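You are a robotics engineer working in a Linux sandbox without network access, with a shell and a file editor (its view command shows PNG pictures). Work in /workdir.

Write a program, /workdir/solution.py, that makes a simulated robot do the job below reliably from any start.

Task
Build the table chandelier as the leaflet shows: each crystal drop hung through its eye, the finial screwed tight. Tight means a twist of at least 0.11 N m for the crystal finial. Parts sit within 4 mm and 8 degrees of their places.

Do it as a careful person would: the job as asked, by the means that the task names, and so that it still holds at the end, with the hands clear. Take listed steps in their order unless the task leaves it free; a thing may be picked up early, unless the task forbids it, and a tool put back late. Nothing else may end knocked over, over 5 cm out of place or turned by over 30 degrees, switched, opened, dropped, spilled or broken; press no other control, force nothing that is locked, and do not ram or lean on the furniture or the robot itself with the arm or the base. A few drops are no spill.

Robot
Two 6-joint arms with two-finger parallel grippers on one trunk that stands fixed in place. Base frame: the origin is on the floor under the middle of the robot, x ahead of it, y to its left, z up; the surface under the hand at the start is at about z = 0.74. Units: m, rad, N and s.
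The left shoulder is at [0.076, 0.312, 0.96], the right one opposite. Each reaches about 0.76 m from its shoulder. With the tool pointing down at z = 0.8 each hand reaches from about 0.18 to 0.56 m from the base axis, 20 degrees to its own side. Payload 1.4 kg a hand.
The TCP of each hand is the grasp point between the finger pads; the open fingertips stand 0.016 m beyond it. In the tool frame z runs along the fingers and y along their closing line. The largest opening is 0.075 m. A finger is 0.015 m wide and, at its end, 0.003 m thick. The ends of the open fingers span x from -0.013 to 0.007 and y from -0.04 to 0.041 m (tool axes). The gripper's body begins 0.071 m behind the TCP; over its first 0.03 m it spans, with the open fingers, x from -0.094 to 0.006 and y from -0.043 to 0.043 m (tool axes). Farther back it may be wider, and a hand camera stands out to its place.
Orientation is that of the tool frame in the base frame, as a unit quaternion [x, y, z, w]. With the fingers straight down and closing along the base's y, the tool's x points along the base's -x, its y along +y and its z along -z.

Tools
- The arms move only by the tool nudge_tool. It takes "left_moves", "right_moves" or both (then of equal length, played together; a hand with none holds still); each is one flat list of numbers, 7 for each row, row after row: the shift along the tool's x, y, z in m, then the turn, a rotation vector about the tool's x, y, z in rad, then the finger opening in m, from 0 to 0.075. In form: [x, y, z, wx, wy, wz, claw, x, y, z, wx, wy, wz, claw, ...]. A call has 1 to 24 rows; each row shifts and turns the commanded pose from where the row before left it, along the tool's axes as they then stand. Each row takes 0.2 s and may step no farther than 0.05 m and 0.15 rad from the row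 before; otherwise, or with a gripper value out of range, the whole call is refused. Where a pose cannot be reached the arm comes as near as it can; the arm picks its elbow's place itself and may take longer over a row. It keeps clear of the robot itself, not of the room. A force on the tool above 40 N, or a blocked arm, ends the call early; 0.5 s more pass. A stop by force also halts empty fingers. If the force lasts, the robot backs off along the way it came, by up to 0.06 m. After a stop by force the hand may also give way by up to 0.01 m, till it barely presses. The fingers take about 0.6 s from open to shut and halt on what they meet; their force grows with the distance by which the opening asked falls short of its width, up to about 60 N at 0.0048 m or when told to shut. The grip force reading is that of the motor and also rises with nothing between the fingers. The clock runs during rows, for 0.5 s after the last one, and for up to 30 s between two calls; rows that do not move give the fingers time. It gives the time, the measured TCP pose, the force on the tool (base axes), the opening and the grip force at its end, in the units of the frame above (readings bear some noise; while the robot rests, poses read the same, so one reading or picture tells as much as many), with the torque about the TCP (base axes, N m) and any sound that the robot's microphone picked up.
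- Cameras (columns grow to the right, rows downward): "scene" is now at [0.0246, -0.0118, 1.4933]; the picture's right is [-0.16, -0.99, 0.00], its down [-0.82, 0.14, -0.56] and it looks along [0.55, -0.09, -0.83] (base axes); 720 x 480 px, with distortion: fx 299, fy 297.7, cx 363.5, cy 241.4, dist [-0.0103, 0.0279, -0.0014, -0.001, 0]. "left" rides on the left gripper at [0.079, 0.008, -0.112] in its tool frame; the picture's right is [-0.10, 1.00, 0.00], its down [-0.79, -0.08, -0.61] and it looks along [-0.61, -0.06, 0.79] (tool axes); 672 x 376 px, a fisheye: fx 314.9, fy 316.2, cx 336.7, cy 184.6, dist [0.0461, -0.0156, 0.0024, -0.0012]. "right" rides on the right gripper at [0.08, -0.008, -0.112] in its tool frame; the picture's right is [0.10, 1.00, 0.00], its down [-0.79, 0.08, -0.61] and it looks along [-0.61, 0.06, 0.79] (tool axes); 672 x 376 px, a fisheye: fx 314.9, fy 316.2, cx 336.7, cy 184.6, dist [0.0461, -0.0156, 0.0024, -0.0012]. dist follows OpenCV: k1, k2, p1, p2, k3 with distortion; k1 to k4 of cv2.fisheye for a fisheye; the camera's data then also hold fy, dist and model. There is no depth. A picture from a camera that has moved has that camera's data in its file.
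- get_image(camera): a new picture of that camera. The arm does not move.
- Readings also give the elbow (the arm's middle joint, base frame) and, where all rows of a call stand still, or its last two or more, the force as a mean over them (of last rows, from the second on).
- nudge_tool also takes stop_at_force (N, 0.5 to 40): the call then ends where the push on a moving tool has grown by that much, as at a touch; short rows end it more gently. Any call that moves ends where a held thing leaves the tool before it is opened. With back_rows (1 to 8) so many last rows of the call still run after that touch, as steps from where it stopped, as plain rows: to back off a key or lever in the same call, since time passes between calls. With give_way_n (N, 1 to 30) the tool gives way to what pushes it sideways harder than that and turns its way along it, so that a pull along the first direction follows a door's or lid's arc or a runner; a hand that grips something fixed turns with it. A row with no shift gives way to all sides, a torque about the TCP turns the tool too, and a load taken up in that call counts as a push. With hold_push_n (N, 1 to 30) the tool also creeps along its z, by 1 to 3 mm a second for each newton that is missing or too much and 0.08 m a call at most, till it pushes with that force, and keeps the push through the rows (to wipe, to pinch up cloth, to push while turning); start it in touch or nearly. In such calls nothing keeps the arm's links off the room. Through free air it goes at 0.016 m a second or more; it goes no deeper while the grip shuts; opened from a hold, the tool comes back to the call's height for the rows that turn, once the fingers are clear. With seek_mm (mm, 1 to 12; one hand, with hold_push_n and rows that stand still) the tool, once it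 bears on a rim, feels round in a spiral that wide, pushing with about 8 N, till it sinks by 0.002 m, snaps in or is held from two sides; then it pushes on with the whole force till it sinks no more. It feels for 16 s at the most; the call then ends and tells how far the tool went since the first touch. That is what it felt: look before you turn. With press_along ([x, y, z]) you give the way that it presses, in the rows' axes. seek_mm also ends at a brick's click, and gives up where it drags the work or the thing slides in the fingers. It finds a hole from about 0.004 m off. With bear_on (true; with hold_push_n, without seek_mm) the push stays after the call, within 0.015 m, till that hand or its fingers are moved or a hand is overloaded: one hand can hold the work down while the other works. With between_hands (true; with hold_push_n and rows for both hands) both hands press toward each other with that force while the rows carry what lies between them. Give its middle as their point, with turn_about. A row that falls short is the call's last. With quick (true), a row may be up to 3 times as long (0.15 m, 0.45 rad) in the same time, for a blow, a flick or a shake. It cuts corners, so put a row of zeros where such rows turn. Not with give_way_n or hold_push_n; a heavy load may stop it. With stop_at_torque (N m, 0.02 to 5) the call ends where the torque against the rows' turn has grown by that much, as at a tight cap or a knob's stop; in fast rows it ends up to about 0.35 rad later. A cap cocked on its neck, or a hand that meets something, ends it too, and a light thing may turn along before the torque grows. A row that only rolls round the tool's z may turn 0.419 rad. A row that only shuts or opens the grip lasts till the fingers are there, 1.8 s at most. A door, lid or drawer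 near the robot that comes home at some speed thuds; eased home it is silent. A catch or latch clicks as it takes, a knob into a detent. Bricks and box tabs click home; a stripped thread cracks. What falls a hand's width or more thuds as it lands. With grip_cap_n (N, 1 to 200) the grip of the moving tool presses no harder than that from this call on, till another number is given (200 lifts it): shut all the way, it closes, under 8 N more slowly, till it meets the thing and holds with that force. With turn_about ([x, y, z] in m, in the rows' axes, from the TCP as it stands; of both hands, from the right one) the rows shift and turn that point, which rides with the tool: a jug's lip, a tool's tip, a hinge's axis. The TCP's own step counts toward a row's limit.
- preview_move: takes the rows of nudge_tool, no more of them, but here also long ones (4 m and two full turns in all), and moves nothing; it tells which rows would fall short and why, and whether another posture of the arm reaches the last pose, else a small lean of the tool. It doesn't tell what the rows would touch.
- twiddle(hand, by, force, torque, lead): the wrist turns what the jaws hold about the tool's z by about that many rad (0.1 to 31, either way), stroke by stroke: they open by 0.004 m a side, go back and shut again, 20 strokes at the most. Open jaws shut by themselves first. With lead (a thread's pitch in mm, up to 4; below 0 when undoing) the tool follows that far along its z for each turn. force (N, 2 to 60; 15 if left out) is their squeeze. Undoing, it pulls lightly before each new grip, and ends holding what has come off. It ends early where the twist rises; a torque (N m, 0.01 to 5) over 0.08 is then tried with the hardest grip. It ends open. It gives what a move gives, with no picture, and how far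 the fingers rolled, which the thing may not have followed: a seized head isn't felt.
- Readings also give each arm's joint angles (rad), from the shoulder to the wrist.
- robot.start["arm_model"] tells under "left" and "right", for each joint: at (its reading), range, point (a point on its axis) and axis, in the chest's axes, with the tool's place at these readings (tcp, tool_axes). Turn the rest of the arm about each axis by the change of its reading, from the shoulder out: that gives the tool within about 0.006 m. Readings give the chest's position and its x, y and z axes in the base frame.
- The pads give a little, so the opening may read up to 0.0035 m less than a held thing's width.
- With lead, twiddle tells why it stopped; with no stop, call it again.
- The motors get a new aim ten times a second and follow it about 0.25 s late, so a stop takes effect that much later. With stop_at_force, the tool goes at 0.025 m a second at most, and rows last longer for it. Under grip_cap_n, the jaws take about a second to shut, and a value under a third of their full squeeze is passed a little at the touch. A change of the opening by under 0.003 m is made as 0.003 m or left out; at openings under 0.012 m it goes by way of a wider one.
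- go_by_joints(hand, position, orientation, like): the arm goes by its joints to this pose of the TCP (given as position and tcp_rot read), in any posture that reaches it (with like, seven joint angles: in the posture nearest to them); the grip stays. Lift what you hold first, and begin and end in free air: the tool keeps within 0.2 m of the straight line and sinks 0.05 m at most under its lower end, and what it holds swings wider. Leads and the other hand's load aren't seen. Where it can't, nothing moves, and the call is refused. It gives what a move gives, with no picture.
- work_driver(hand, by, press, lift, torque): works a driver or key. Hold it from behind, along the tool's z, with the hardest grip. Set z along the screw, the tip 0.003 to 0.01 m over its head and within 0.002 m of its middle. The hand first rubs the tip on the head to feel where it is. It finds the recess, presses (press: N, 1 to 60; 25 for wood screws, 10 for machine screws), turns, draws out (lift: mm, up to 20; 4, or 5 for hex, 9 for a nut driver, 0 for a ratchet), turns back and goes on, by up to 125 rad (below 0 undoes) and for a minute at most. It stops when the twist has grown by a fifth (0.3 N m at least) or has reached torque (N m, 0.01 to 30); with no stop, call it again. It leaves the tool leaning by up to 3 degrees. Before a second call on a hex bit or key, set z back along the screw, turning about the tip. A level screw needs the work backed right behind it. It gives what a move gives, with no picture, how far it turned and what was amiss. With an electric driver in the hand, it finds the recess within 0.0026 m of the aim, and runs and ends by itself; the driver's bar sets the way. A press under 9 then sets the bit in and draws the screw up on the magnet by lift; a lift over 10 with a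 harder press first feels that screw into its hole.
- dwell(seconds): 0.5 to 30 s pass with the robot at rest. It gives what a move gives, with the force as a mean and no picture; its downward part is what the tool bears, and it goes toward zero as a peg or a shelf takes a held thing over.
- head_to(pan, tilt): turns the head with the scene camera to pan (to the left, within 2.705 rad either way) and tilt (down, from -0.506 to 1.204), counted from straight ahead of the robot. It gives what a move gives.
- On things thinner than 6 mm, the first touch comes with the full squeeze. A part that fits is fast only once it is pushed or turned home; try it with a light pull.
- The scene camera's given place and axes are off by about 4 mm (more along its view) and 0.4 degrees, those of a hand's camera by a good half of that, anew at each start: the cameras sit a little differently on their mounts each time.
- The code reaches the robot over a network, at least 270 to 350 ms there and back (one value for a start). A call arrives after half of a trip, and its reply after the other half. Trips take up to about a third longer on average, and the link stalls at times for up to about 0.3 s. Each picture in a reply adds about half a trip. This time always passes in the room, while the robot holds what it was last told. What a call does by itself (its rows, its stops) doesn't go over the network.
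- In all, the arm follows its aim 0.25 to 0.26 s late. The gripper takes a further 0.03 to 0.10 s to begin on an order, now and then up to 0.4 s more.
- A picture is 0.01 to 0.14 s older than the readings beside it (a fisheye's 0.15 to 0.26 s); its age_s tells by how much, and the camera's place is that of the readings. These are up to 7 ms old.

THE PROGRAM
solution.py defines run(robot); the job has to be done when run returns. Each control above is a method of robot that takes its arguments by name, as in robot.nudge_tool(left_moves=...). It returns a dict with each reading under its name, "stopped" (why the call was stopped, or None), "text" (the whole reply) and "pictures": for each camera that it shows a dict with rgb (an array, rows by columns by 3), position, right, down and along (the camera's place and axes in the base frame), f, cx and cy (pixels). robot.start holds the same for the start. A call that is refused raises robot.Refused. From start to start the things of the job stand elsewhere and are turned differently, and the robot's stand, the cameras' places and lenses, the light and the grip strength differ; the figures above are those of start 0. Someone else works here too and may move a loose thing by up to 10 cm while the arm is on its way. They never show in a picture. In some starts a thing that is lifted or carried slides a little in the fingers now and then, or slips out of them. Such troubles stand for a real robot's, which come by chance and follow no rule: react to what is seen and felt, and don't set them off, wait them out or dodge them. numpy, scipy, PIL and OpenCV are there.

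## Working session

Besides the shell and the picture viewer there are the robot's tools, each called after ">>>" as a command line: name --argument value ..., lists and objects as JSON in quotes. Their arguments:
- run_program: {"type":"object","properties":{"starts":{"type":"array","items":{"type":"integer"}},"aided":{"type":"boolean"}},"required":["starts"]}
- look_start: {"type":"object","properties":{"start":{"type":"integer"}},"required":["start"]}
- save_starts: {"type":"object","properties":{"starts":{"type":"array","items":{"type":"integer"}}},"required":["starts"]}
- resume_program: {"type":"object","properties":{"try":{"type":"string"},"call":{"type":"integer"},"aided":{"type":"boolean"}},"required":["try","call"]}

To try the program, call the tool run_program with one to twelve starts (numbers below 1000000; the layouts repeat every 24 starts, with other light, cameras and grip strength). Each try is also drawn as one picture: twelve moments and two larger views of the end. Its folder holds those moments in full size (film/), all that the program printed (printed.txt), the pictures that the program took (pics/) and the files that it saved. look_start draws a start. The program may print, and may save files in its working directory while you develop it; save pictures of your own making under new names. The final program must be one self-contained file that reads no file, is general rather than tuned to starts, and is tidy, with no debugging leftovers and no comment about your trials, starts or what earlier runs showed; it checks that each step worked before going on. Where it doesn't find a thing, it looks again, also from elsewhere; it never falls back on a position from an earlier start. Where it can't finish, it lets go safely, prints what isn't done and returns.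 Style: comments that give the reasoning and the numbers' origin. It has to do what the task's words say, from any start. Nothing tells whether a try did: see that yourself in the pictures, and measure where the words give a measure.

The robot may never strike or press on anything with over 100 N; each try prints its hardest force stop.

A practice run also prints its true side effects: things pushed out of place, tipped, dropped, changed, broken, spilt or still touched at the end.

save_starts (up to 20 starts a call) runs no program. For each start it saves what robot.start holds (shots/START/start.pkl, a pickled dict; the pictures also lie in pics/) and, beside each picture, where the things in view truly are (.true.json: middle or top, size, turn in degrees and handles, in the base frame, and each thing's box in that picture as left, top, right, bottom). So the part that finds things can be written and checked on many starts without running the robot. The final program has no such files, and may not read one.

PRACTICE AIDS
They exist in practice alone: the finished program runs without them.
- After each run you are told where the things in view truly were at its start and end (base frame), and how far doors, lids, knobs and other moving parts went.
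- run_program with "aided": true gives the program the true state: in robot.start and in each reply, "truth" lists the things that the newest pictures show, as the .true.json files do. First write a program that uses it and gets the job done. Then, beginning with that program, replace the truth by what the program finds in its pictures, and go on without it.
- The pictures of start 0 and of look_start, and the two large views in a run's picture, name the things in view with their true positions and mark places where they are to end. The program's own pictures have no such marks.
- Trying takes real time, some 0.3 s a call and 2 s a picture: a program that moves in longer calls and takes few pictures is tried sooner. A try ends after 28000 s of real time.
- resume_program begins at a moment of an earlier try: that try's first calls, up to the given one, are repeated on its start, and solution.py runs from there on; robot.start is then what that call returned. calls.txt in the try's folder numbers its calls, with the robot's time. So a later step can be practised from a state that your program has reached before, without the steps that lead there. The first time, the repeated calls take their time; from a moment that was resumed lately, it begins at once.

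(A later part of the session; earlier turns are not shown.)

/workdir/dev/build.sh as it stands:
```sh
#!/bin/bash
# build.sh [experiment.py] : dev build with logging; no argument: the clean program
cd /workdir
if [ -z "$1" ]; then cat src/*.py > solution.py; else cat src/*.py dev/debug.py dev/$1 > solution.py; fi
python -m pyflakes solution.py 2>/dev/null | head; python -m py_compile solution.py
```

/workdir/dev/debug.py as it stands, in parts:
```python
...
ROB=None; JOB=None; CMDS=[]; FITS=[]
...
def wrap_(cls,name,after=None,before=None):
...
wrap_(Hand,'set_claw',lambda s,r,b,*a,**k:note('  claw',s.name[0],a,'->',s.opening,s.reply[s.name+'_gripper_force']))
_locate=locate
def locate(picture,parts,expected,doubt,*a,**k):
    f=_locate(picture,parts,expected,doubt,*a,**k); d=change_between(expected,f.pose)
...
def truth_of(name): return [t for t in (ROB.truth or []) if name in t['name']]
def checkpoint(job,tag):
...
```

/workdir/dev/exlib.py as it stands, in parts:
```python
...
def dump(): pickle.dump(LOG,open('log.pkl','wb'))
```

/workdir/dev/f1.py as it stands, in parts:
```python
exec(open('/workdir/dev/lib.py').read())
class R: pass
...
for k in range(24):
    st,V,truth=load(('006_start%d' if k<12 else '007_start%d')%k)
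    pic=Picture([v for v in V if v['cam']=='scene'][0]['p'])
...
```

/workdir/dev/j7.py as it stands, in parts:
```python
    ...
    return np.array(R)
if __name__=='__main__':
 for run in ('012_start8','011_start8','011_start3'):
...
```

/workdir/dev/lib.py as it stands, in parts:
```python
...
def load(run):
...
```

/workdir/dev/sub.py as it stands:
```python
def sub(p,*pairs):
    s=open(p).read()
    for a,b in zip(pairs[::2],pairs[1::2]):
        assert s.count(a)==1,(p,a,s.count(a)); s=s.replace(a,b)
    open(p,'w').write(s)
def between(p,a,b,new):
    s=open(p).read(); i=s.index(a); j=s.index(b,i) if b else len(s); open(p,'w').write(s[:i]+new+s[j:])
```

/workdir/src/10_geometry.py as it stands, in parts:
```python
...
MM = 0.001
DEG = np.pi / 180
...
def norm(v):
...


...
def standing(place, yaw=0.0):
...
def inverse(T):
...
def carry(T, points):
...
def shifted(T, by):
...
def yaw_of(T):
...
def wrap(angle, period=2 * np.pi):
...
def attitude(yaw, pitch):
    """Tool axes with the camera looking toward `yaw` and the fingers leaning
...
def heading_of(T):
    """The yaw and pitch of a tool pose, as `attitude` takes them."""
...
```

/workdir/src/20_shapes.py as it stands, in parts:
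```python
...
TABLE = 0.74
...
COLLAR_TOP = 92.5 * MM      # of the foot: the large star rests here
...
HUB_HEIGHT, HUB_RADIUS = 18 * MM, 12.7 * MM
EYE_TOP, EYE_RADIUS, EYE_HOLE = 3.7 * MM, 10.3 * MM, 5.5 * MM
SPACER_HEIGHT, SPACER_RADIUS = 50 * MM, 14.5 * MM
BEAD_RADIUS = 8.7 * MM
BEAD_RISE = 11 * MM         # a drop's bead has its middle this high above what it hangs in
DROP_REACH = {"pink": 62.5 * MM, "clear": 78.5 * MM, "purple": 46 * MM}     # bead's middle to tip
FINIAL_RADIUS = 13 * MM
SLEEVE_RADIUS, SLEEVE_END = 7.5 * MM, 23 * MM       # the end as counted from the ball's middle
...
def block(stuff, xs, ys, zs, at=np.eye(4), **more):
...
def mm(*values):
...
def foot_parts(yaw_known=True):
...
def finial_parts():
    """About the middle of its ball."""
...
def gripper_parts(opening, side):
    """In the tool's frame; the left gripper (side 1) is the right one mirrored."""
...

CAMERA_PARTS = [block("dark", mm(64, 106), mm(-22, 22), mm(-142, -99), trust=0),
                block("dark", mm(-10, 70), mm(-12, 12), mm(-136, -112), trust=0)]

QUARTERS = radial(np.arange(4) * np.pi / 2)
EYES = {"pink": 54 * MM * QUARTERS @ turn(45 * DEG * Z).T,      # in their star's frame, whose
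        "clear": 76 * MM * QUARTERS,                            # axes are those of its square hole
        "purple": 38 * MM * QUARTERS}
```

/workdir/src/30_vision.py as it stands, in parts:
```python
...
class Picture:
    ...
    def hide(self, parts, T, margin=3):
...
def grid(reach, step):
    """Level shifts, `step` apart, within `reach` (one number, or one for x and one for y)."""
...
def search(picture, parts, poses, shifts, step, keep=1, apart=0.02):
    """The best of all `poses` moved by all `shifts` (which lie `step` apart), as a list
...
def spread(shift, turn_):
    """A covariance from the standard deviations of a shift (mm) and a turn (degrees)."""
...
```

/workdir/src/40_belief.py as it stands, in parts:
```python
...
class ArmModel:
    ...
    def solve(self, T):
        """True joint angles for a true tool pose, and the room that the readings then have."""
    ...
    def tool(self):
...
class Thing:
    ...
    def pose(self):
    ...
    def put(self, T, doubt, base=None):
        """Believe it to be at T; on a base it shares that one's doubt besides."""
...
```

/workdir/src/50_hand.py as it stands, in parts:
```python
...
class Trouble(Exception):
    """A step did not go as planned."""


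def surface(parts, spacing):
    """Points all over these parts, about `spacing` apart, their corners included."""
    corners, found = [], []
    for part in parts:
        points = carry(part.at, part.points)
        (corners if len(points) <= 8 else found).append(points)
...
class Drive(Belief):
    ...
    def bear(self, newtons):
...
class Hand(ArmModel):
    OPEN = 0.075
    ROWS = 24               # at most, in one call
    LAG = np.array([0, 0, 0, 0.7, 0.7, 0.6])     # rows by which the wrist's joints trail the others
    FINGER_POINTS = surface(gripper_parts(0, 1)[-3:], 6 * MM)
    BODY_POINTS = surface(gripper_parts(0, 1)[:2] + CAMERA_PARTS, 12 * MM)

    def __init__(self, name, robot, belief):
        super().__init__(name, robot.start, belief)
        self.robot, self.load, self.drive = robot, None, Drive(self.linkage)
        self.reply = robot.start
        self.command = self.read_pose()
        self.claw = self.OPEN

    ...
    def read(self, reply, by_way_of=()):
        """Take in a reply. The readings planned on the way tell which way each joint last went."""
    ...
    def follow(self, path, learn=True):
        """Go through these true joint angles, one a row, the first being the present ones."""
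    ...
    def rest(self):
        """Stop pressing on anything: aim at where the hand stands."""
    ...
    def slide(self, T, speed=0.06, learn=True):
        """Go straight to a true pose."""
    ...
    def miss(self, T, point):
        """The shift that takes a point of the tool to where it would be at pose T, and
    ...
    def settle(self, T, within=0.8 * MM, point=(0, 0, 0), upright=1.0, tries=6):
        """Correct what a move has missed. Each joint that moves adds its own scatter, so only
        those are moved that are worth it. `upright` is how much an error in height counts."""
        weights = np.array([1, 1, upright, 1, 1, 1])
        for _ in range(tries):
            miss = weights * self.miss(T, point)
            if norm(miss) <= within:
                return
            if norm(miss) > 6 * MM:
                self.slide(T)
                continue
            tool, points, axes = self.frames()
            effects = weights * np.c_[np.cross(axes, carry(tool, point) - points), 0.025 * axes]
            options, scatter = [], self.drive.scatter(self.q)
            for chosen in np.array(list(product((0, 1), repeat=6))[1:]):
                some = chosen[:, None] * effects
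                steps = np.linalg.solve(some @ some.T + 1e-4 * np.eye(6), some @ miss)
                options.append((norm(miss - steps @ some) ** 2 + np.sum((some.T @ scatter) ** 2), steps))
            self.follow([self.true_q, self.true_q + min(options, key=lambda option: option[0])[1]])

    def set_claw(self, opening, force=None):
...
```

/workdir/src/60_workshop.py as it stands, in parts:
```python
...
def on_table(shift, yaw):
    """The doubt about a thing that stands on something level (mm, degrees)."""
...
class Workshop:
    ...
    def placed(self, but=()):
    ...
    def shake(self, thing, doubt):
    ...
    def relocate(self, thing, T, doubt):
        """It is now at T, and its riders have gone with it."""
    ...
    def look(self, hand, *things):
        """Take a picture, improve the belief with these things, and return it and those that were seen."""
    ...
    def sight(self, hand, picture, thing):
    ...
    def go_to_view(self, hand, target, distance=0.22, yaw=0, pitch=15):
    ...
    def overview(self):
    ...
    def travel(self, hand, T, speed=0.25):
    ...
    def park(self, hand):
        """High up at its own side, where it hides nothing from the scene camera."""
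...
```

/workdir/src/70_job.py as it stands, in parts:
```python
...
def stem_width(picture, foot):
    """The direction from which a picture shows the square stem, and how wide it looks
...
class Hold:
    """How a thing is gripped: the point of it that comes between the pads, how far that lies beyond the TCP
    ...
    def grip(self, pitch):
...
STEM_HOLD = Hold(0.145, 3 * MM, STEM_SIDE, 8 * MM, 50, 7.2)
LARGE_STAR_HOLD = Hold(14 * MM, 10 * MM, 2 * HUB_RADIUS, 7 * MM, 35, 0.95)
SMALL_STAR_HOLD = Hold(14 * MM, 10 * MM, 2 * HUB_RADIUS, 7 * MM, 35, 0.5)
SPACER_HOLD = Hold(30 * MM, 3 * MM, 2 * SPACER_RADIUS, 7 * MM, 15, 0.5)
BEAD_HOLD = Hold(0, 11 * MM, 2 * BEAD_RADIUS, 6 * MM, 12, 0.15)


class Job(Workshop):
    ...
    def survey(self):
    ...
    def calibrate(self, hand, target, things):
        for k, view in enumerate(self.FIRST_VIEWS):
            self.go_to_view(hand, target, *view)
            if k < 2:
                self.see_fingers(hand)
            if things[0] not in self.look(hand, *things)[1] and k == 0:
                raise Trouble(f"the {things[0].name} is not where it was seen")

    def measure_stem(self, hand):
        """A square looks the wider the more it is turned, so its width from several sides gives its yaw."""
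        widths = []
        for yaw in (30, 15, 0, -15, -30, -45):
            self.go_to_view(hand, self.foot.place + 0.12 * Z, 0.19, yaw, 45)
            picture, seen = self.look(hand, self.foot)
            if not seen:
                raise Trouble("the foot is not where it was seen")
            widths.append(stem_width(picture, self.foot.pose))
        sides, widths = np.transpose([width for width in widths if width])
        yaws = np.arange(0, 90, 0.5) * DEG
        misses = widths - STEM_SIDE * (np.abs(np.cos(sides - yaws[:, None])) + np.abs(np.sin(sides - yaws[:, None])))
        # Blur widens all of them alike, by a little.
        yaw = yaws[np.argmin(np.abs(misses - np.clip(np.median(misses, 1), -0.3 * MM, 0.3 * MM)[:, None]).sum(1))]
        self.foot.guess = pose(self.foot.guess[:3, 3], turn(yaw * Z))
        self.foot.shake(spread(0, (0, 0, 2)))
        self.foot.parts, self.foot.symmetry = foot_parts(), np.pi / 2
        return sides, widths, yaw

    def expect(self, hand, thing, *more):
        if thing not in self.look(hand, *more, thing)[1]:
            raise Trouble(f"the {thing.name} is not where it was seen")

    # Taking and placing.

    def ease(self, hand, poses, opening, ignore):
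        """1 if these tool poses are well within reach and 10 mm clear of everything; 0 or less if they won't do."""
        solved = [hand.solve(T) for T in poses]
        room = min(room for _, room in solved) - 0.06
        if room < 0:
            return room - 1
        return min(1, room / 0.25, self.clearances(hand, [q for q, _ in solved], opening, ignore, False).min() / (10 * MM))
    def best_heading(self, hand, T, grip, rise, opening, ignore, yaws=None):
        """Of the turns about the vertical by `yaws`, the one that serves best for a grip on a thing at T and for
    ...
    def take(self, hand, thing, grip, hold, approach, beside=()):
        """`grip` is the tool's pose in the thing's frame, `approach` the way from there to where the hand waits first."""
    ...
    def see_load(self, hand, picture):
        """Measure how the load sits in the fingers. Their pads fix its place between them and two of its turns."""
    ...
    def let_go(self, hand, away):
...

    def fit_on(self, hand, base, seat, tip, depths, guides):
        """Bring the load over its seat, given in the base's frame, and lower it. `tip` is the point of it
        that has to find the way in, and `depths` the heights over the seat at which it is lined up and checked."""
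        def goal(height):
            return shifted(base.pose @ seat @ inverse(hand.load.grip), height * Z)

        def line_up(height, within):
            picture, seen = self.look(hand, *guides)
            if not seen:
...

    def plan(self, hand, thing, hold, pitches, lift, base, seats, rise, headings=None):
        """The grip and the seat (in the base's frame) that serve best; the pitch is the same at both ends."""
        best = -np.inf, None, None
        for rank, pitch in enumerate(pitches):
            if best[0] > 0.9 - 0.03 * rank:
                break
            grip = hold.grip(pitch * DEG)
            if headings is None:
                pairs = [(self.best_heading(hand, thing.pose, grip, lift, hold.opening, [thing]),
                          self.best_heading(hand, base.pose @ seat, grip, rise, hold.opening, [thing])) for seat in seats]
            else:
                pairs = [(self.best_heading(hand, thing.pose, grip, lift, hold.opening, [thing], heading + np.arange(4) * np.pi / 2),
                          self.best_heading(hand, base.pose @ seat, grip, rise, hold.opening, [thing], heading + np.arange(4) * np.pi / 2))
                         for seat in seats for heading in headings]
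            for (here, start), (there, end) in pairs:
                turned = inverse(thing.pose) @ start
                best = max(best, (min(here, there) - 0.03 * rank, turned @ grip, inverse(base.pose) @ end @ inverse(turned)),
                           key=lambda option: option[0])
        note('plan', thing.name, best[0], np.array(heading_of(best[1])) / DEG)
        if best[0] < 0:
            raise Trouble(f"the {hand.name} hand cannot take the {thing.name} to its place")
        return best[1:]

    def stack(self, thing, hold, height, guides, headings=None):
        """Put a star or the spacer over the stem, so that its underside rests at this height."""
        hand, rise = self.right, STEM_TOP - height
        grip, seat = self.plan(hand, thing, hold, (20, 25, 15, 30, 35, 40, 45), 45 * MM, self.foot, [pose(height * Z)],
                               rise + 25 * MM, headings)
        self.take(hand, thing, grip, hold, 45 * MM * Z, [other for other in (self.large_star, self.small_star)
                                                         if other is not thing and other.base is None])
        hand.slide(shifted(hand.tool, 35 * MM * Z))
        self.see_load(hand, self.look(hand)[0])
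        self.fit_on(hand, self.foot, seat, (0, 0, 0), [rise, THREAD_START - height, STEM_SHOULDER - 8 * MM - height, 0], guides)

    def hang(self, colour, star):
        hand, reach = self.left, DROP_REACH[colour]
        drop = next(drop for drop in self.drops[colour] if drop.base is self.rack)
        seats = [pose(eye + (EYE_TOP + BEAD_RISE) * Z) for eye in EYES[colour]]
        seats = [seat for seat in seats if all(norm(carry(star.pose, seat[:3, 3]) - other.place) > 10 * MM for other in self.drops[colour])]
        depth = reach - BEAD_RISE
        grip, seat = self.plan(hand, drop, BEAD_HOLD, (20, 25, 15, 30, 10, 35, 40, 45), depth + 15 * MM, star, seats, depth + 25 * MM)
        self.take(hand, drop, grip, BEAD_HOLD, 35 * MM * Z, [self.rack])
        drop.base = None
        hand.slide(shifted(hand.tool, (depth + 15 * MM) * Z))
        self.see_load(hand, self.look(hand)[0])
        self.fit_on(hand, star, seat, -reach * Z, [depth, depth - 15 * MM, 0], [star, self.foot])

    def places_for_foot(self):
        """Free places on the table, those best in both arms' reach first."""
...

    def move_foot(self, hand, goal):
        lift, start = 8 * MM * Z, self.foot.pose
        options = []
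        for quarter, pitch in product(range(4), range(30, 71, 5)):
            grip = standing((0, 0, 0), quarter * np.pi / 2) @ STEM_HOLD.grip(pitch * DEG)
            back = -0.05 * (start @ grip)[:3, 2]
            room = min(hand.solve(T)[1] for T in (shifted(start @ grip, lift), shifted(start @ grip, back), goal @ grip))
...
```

View /workdir/view/a.png

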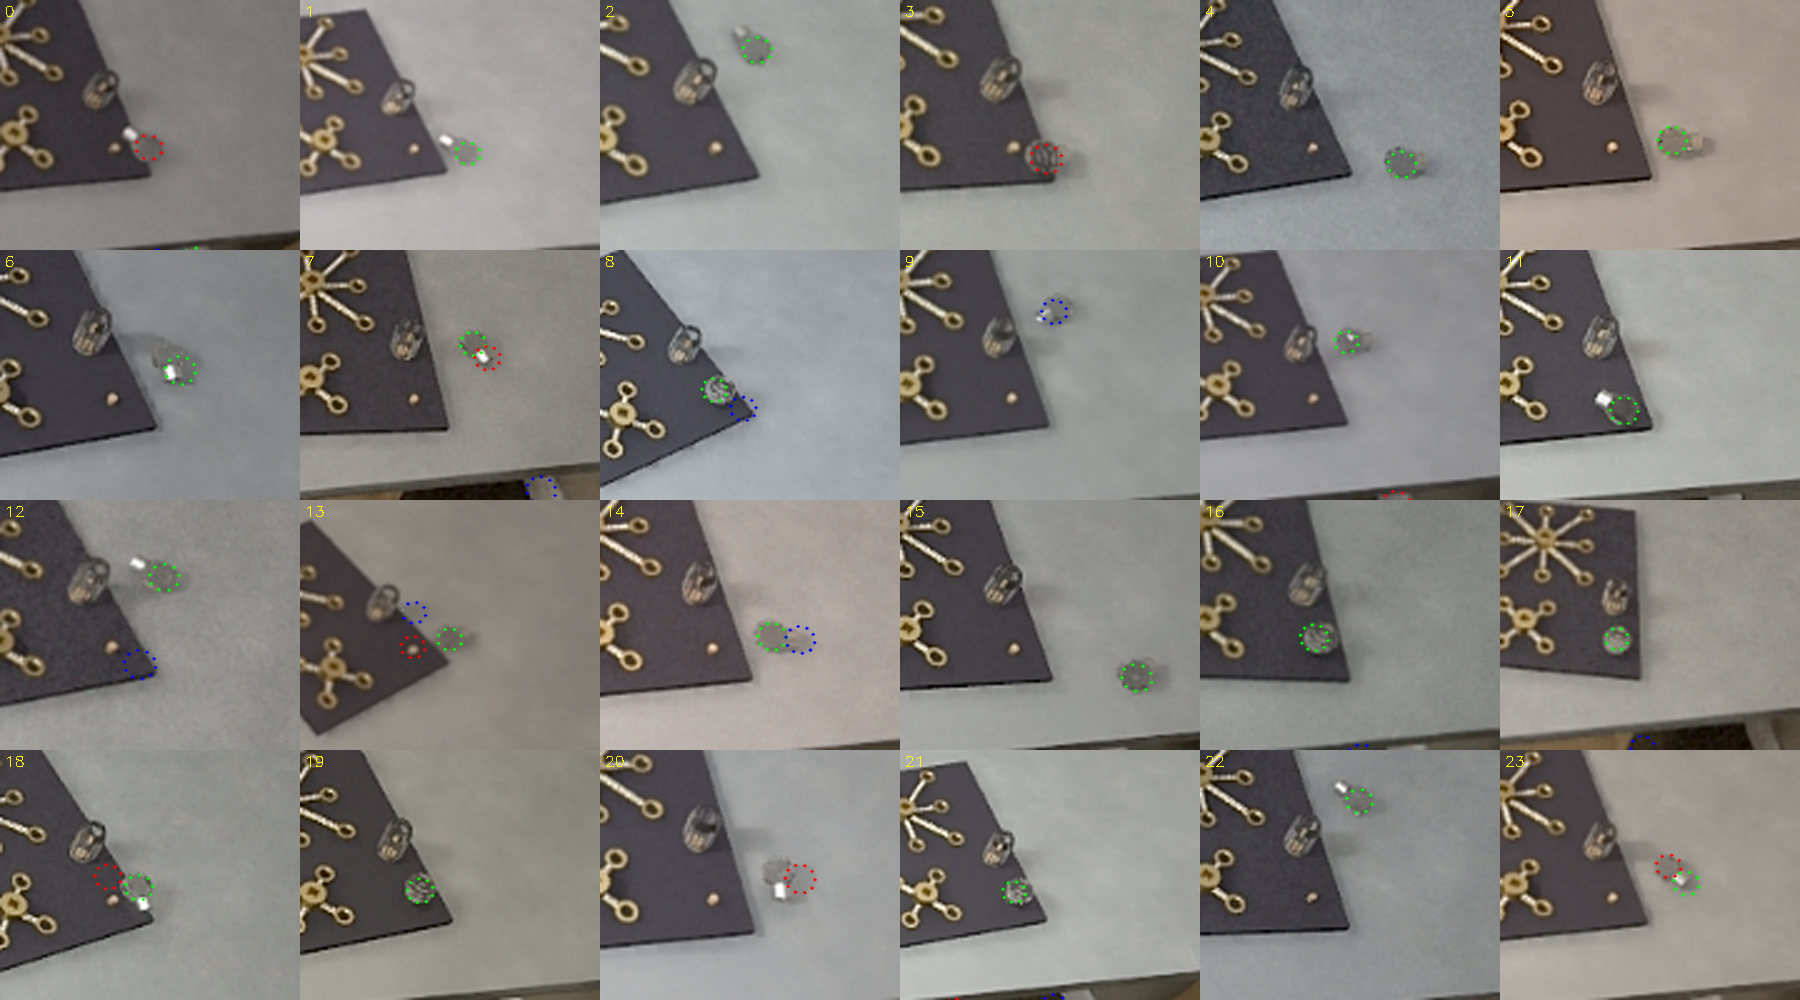

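```bash
cd /workdir && python - <<'E'
exec(open('dev/sub.py').read())
sub('src/20_shapes.py','''CAMERA_PARTS = [block("dark", mm(64, 106), mm(-22, 22), mm(-142, -99), trust=0),
                block("dark", mm(-10, 70), mm(-12, 12), mm(-136, -112), trust=0)]
''','''CAMERA_PARTS = [block("dark", mm(64, 106), mm(-22, 22), mm(-142, -99), trust=0),
                block("dark", mm(-10, 70), mm(-12, 12), mm(-136, -112), trust=0)]
FINGER_RACKS = block("dark", mm(-94, 8), mm(-30, 30), mm(-78, -64), trust=0)      # all the room that they slide in
''','FINIAL_RADIUS = 13 * MM','FINIAL_RADIUS = 15 * MM')
sub('src/50_hand.py','gripper_parts(0, 1)[:2] + CAMERA_PARTS, 12 * MM)','gripper_parts(0, 1)[:2] + CAMERA_PARTS + [FINGER_RACKS], 9 * MM)',
'''            self.follow([self.true_q, self.true_q + min(options, key=lambda option: option[0])[1]])
''','''            left, steps = min(options, key=lambda option: option[0])
            if left > 0.8 * miss @ miss:
                return
            self.follow([self.true_q, self.true_q + steps])
''')
E
cat > dev/p1.py <<'E'
exec(open('/workdir/dev/lib.py').read())
note=lambda *a:None
class R: pass
st,V,truth=load('006_start4'); r=R(); r.start=st
for place in [(0.41,-0.06),(0.47,-0.02),(0.36,0.03),(0.46,-0.10)]:
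  for yaw in (0,22,45,68):
    j=Job(r); j.right.q=j.right.linkage.solve(pose((0.22,-0.53,1.0),attitude(-45*DEG,0)))[0]
    j.foot.parts=foot_parts(); j.foot.put(standing((*place,TABLE),yaw*DEG),on_table(1,1))
    j.large_star.put(j.foot.pose@pose(COLLAR_TOP*Z),on_table(1,1),j.foot); out=[]; t0=time.time()
    for c in ('pink','clear','purple'):
        star=j.large_star
        if c=='purple':
            j.spacer.put(j.foot.pose@pose((COLLAR_TOP+HUB_HEIGHT)*Z),on_table(1,1),j.foot); star=j.small_star
            star.put(j.foot.pose@pose((COLLAR_TOP+HUB_HEIGHT+SPACER_HEIGHT)*Z),on_table(1,1),j.foot)
        for d,e in zip(j.drops[c],EYES[c]): d.put(star.pose@pose(e+(EYE_TOP+BEAD_RISE)*Z),on_table(1,1),star)
        for d in j.drops[c]:
            v=[j.best_heading(j.left,d.pose,BEAD_HOLD.grip(p*DEG),DROP_REACH[c]+14*MM,BEAD_HOLD.opening,[d])[0] for p in (10,20,30,40,50)]
            out.append('%.2f@%d'%(max(v),10+10*np.argmax(v)))
        out.append('|')
    print(place,yaw,' '.join(out),'%.0fs'%(time.time()-t0),flush=True)
E
python dev/p1.py
```

```text
(0.41, -0.06) 0 0.91@40 1.00@20 0.90@40 0.04@50 | 0.92@50 1.00@20 1.00@20 0.93@50 | 0.97@40 1.00@50 0.98@50 0.97@40 | 2s
(0.41, -0.06) 22 0.97@40 1.00@30 0.84@40 0.58@50 | 1.00@30 1.00@20 1.00@20 0.87@50 | 0.92@40 1.00@20 0.92@30 1.00@40 | 2s
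(0.41, -0.06) 45 1.00@40 1.00@40 0.67@40 0.67@40 | 0.99@30 1.00@20 0.99@30 0.34@50 | 0.87@40 1.00@20 0.87@50 1.00@40 | 2s
(0.41, -0.06) 68 1.00@30 0.97@40 0.58@50 0.84@40 | 1.00@20 1.00@20 1.00@30 0.86@50 | 0.92@30 1.00@20 0.92@40 1.00@40 | 2s
(0.47, -0.02) 0 0.90@40 1.00@20 0.92@40 -0.15@50 | 0.86@50 1.00@20 1.00@20 0.92@50 | 0.97@40 0.97@50 1.00@30 0.95@40 | 1s
(0.47, -0.02) 22 0.95@40 1.00@30 0.87@40 0.18@50 | 0.92@40 1.00@20 1.00@20 0.90@50 | 0.92@40 1.00@30 0.95@40 1.00@40 | 2s
(0.47, -0.02) 45 1.00@40 1.00@30 0.69@40 0.63@50 | 0.99@30 1.00@20 1.00@30 -0.05@50 | 0.82@50 1.00@30 0.90@50 1.00@40 | 2s
(0.47, -0.02) 68 1.00@30 0.97@40 0.60@50 0.75@40 | 1.00@30 1.00@20 0.99@30 0.68@50 | 0.92@50 1.00@30 0.90@40 1.00@40 | 2s
(0.36, 0.03) 0 0.90@10 1.00@20 0.92@40 1.00@20 | 1.00@20 1.00@10 1.00@10 1.00@20 | 0.97@20 0.97@20 1.00@50 0.97@20 | 2s
(0.36, 0.03) 22 0.95@40 1.00@30 0.95@10 0.95@20 | 1.00@20 1.00@20 1.00@10 1.00@20 | 0.92@20 1.00@20 0.93@50 1.00@20 | 2s
(0.36, 0.03) 45 1.00@40 1.00@40 1.00@10 0.97@10 | 1.00@10 1.00@10 1.00@10 1.00@20 | 0.87@20 1.00@20 0.87@20 1.00@20 | 2s
(0.36, 0.03) 68 1.00@30 0.97@40 0.95@20 0.95@10 | 1.00@10 1.00@20 1.00@20 1.00@20 | 0.92@50 1.00@20 0.92@20 1.00@20 | 2s
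(0.46, -0.1) 0 0.91@40 1.00@30 0.91@40 -0.60@50 | 0.92@50 1.00@30 1.00@30 0.92@50 | 0.92@50 1.00@50 1.00@50 0.92@50 | 1s
(0.46, -0.1) 22 0.97@40 1.00@30 0.72@40 0.07@50 | 0.97@50 1.00@20 1.00@30 -0.04@50 | 0.71@40 1.00@40 0.92@40 0.97@50 | 1s
(0.46, -0.1) 45 1.00@40 1.00@40 0.66@50 0.66@50 | 0.94@40 1.00@20 0.94@40 -0.75@50 | 0.80@50 1.00@30 0.80@50 1.00@50 | 1s
(0.46, -0.1) 68 1.00@30 0.97@40 0.07@50 0.72@40 | 1.00@30 1.00@20 0.97@50 -0.05@50 | 0.92@40 1.00@40 0.71@40 0.97@50 | 1s
```

```bash
cd /workdir && cat > dev/p2.py <<'E'
exec(open('/workdir/dev/lib.py').read())
note=lambda *a:None
class R: pass
def job(k):
    st,V,truth=load(('006_start%d' if k<12 else '007_start%d')%k); r=R(); r.start=st
    j=Job(r); pic=Picture([v for v in V if v['cam']=='scene'][0]['p'])
    j.overview=lambda:pic; j.left.anchor=j.right.anchor=lambda:None
    for h in (j.left,j.right): h.q=h.linkage.solve(pose((0.22,0.53*h.side,1.0),attitude(45*DEG*h.side,0)))[0]
    j.survey(); return j
if __name__=='__main__':
  for k in range(24):
    j=job(k); P=j.places_for_foot(); place=P[0]; out=[]
    way=place-j.left.linkage.base; a0=np.arctan2(way[1],way[0])
    for yaw in (15,22,30,60,68,75):
        j.foot.parts=foot_parts(); j.foot.put(standing(place,a0+yaw*DEG),on_table(1,1))
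        j.large_star.put(j.foot.pose@pose(COLLAR_TOP*Z),on_table(1,1),j.foot); vs=[]
        for c in ('pink','clear'):
            star=j.large_star
            for d,e in zip(j.drops[c],EYES[c]): d.put(star.pose@pose(e+(EYE_TOP+BEAD_RISE)*Z),on_table(1,1),star)
            far=sorted(j.drops[c],key=lambda d:-norm(d.place-j.left.linkage.base))[:2]
            vs+=[max((j.best_heading(j.left,d.pose,BEAD_HOLD.grip(p*DEG),DROP_REACH[c]+14*MM,BEAD_HOLD.opening,[d])[0],p) for p in (20,30,40,50,60)) for d in far]
        out.append('%.2f@%d'%min(vs))
    print(k,(place[:2]*1e3).round(),'r %.3f l %.3f'%tuple(norm((place-h.linkage.base)[:2]) for h in (j.right,j.left)),'edge %.2f'%j.table_edge,' '.join(out),flush=True)
E
python dev/p2.py
```

```text
0 [316. -30.] r 0.372 l 0.418 edge 0.25 0.86@20 0.84@40 0.87@40 0.76@20 0.84@40 0.87@20
1 [368. -60.] r 0.390 l 0.474 edge 0.30 0.64@40 0.63@60 0.59@60 0.20@40 0.61@40 0.64@40
2 [324. -60.] r 0.357 l 0.446 edge 0.25 0.86@20 0.84@40 0.87@40 0.76@20 0.84@40 0.87@20
3 [324. -40.] r 0.370 l 0.430 edge 0.25 0.86@20 0.84@40 0.87@40 0.76@20 0.84@40 0.87@20
4 [416. -50.] r 0.435 l 0.499 edge 0.35 0.64@40 0.63@60 0.59@60 0.18@60 0.63@60 0.64@40
5 [374. -40.] r 0.408 l 0.463 edge 0.30 0.80@20 0.67@20 0.62@20 0.44@20 0.71@20 0.73@20
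6 [362. -40.] r 0.398 l 0.455 edge 0.29 0.85@20 0.84@40 0.87@40 0.68@20 0.84@40 0.87@20
7 [422. -40.] r 0.446 l 0.497 edge 0.35 0.64@40 0.63@60 0.59@60 0.18@60 0.63@60 0.64@40
8 [320. -40.] r 0.368 l 0.428 edge 0.25 0.86@20 0.84@40 0.87@40 0.76@20 0.84@40 0.87@20
9 [322. -40.] r 0.369 l 0.429 edge 0.25 0.86@20 0.84@40 0.87@40 0.76@20 0.84@40 0.87@20
10 [372. -40.] r 0.406 l 0.462 edge 0.30 0.80@20 0.74@20 0.69@20 0.48@20 0.74@20 0.74@20
11 [420. -50.] r 0.438 l 0.502 edge 0.35 0.64@40 0.63@60 0.59@60 0.18@60 0.63@60 0.64@40
12 [364. -40.] r 0.400 l 0.456 edge 0.29 0.85@20 0.84@40 0.87@40 0.68@20 0.84@40 0.85@20
13 [ 372. -120.] r 0.360 l 0.523 edge 0.30 0.62@60 0.63@60 0.59@60 0.18@60 0.59@50 0.60@50
14 [362. -40.] r 0.399 l 0.455 edge 0.29 0.85@20 0.84@40 0.87@40 0.68@20 0.84@40 0.87@20
15 [320. -40.] r 0.368 l 0.428 edge 0.25 0.86@20 0.84@40 0.87@40 0.76@20 0.84@40 0.87@20
16 [358. -40.] r 0.395 l 0.452 edge 0.29 0.85@20 0.84@40 0.87@40 0.76@20 0.84@40 0.87@20
17 [412.  20.] r 0.476 l 0.450 edge 0.34 0.85@20 0.84@40 0.87@40 0.76@20 0.84@40 0.87@20
18 [324. -40.] r 0.371 l 0.430 edge 0.25 0.86@20 0.84@40 0.87@40 0.76@20 0.84@40 0.87@20
19 [418. -50.] r 0.437 l 0.501 edge 0.35 0.64@40 0.63@60 0.59@60 0.18@60 0.63@60 0.64@40
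20 [318.   0.] r 0.396 l 0.396 edge 0.25 0.87@20 0.84@40 0.87@40 0.75@20 0.84@40 0.87@20
21 [380. -40.] r 0.412 l 0.467 edge 0.31 0.64@40 0.63@60 0.59@60 0.32@20 0.61@40 0.64@40
22 [324. -60.] r 0.357 l 0.446 edge 0.25 0.86@20 0.84@40 0.87@40 0.76@20 0.84@40 0.87@20
23 [362. -40.] r 0.398 l 0.455 edge 0.29 0.85@20 0.84@40 0.87@40 0.68@20 0.84@40 0.87@20
```

```bash
cd /workdir && python - <<'E'
exec(open('dev/sub.py').read())
p='src/70_job.py'
between(p,'    def expect(self, hand, thing, *more):','    # Taking and placing.','''    def spot(self, hand, thing, *beside):
        """The picture if the thing shows in it, where it was or a nudge away; else None."""
        picture, seen = self.look(hand, *beside, thing)
        if thing not in seen:
            self.shake(thing, on_table(3, 4 if thing.symmetry else 0))
            if not self.sight(hand, picture, thing):
                return None
        return picture

    def expect(self, hand, thing, *beside):
        picture = self.spot(hand, thing, *beside)
        if picture is None:
            raise Lost(thing)
        return picture

    def confirm(self, hand, thing, *beside):
        """Make sure that a thing is where it is believed to be, from other sides if need be."""
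        for view in ((0.22, 45, 30), (0.22, -45, 30), (0.22, 0, 15)):
            if self.spot(hand, thing, *beside):
                return
            self.go_to_view(hand, thing.place, *view)
        self.expect(hand, thing, *beside)

''')
between(p,'    def fit_on(self, hand, base, seat, tip, depths, guides):','    def plan(self','''    def fit_on(self, hand, base, seat, tip, depths, beside):
        """Bring the load over its seat, given in the base's frame, and lower it. `tip` is the point of it that
        has to find the way in, and `depths` are the heights over the seat at which it is lined up and checked."""
        def goal(height):
            return shifted(base.pose @ seat @ inverse(hand.load.grip), height * Z)

        def line_up(height, within):
            self.see_load(hand, self.expect(hand, base, *beside))
            hand.settle(goal(height), within, carry(hand.load.grip, tip), upright=0.3)

        thing, (entrance, *further) = hand.load.thing, depths
        self.travel(hand, goal(entrance + 25 * MM), 0.15)
        line_up(entrance + 9 * MM, 1.5 * MM)
        line_up(entrance + 5 * MM, 0.8 * MM)
        for height in further:
            hand.slide(goal(height), 0.04, learn=False)
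            # The arm gives way by 5 mm for each newton, so this shows a part that has met a rim.
            if norm(hand.miss(goal(height), carry(hand.load.grip, tip))[:3]) > 6 * MM:
                raise Trouble(f"the {thing.name} does not go down")
        hand.slide(goal(-2 * MM), 0.04, learn=False)
        self.let_go(hand, 45 * MM * Z)
        if base.base is not None:
            self.shake(base, STAR_PLAY)
        thing.put(base.pose @ seat, spread((0.6, 0.6, 0.4), (0.7, 0.7, 3 if thing.symmetry else 0.01)), base)
        self.confirm(hand, thing, base, *beside)
        if norm(thing.place - carry(base.pose, seat[:3, 3])) > 3.5 * MM:
            raise Trouble(f"the {thing.name} is not in its place")

''')
sub(p,"        note('plan', thing.name, best[0], np.array(heading_of(best[1])) / DEG)\n","",
"[depth, depth - 15 * MM, 0], [star, self.foot])","[depth, depth - 15 * MM, 0], [self.foot])",
"(20, 25, 15, 30, 10, 35, 40, 45), depth","(20, 30, 10, 40, 50, 60), depth",
"(20, 25, 15, 30, 35, 40, 45), 45 * MM","(20, 30, 35, 40, 45, 50), 45 * MM",
"BEAD_HOLD = Hold(0, 11 * MM, 2 * BEAD_RADIUS, 6 * MM, 12, 0.15)\n","BEAD_HOLD = Hold(0, 11 * MM, 2 * BEAD_RADIUS, 6 * MM, 12, 0.15)\nSTAR_PLAY = spread((0.3, 0.3, 0.1), (0.3, 0.3, 2.5))      # how far a touch moves a star on the stem\n",
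'''                raise Trouble(f"the {things[0].name} is not where it was seen")''','''                raise Lost(things[0])''',
'''            picture, seen = self.look(hand, self.foot)
            if not seen:
                raise Trouble("the foot is not where it was seen")
            widths.append(stem_width(picture, self.foot.pose))
''','''            widths.append(stem_width(self.expect(hand, self.foot), self.foot.pose))
''')
between(p,'    def move_foot(self, hand, goal):',None,'''    def move_foot(self, hand, place):
        """Carry the foot by its stem, just above the table. It is turned so that the stem will hide no eye from the left arm."""
        lift, start, way = 8 * MM * Z, self.foot.pose, place - self.left.linkage.base
        options = []
        for first, last, pitch in product(range(4), range(4), range(30, 71, 5)):
            grip = standing((0, 0, 0), first * np.pi / 2) @ STEM_HOLD.grip(pitch * DEG)
            goal = standing(place, np.arctan2(way[1], way[0]) + 18 * DEG + last * np.pi / 2)
            back = -0.05 * (start @ grip)[:3, 2]
            room = min(hand.solve(T)[1] for T in (shifted(start @ grip, lift), shifted(start @ grip, back), goal @ grip))
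            swing = abs(wrap(yaw_of(goal) - yaw_of(start)))
            options.append((min(room, 0.4) - 0.004 * abs(pitch - 45) - 0.1 * swing, grip, back, goal))
        _, grip, back, goal = max(options, key=lambda option: option[0])
        self.take(hand, self.foot, grip, STEM_HOLD, back)
        hand.slide(shifted(start @ grip, lift), 0.01)
        hand.settle(shifted(start @ grip, lift), 2 * MM)
        hand.slide(shifted(goal @ grip, lift))
        hand.settle(shifted(goal @ grip, lift), 2 * MM)
        hand.slide(shifted(goal @ grip, -2 * MM * Z), 0.01, learn=False)
        hand.drive.bear(0)
        hand.rest()
        T = hand.held
        self.relocate(self.foot, standing(np.r_[T[:2, 3], TABLE], yaw_of(T)), on_table(3, 1.5))
        self.let_go(hand, -0.05 * hand.tool[:3, 2])
        self.confirm(hand, self.foot)
''')
sub('src/50_hand.py','''    """A step did not go as planned."""
''','''    """A step did not go as planned."""


class Lost(Trouble):
    def __init__(self, thing):
        super().__init__(f"the {thing.name} is not where it was believed to be")
        self.thing = thing
''')
sub('dev/debug.py',"_locate=locate\n","""wrap_(Job,'plan',lambda s,r,b,hand,thing,*a,**k:note('plan',thing.name,(np.array(heading_of(thing.pose@r[0]))/DEG).round()))
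wrap_(Hand,'slide',lambda s,r,b,*a,**k:(ROB.get_image(camera=s.name) if k.get('learn') is False and SNAPS else None))
SNAPS=False
def tr(*names):
    for n in names: note('   truth',[(t['name'][:6],(np.array(t['centre'])*1e3).round().astype(int).tolist(),t['yaw'],t['tilt']) for t in truth_of(n)])
_locate=locate
""")
E
cat > dev/x5.py <<'E'
def closeups(j):
    pic=j.overview(); peg=carry(j.mat.pose,mm(-100,-70,10))
    for t in (j.large_star,j.small_star,j.spacer): pic.hide(t.parts,t.pose,4)
    sh=grid(0.16,2*MM); sh=sh[peg[0]+sh[:,0]>j.table_edge+0.025]
    return search(pic,finial_parts()[:1],[pose(peg+8*MM*Z)],sh,2*MM)[0][1]
def experiment(robot):
    j=Job(robot); j.survey(); note('edge',j.table_edge,[(t.name,(t.place*1e3).round()) for t in j.placed() if 'drop' not in t.name])
    F=closeups(j); j.finial.put(F,on_table(8,0.01))
    j.calibrate(j.right,(j.large_star.place+j.small_star.place)/2,[j.large_star,j.small_star,j.mat,j.spacer,j.foot])
    out=[]
    for v in ((0.22,0,0),(0.17,0,-15),(0.17,60,15),(0.17,-60,15),(0.17,0,45),(0.17,45,45)):
        j.go_to_view(j.right,F[:3,3],*v); d=robot.get_image(camera='right')['pictures']['right']
        pic=Picture(d,j.right.camera); pic.hide(gripper_parts(j.right.opening,-1),j.right.tool)
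        for t in (j.large_star,j.small_star,j.mat): j.sight(j.right,pic,t)
        out.append((d,j.right.camera,j.right.tool))
    pickle.dump((F,j.mat.pose,j.spacer.pose,out),open('finial.pkl','wb')); tr('finial')
    s,w,y=j.measure_stem(j.right); note('stem',s/DEG,w*1e3,y/DEG); tr('foot')
    checkpoint(j,'a')
    j.move_foot(j.right,j.places_for_foot()[0]); note(j.foot.place*1e3,yaw_of(j.foot.pose)/DEG); tr('foot')
    checkpoint(j,'b')
    j.stack(j.large_star,LARGE_STAR_HOLD,COLLAR_TOP,[],np.arange(3)*30*DEG); tr('foot','large')
    j.park(j.right)
    j.calibrate(j.left,j.rack.place+0.06*Z,[j.rack,j.foot,j.large_star])
    for v in ((0.24,30,30),(0.22,-30,30),(0.2,0,15)):
        j.go_to_view(j.left,j.large_star.place,*v); j.expect(j.left,j.large_star,j.foot)
    checkpoint(j,'c')
    for c in ('pink','clear'):
        for k in range(4): j.hang(c,j.large_star); tr('large'); checkpoint(j,c+str(k))
        tr(c)
    j.park(j.left)
    j.stack(j.spacer,SPACER_HOLD,COLLAR_TOP+HUB_HEIGHT,[j.large_star]); tr('spacer'); checkpoint(j,'d')
    j.stack(j.small_star,SMALL_STAR_HOLD,COLLAR_TOP+HUB_HEIGHT+SPACER_HEIGHT,[j.large_star],np.arange(3)*30*DEG); tr('small'); 
    j.park(j.right); checkpoint(j,'e')
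    for k in range(4): j.hang('purple',j.small_star); tr('small'); checkpoint(j,'purple'+str(k))
    j.park(j.left); checkpoint(j,'f'); tr('purple')
E
dev/build.sh x5.py
```

```text
(no output)
```

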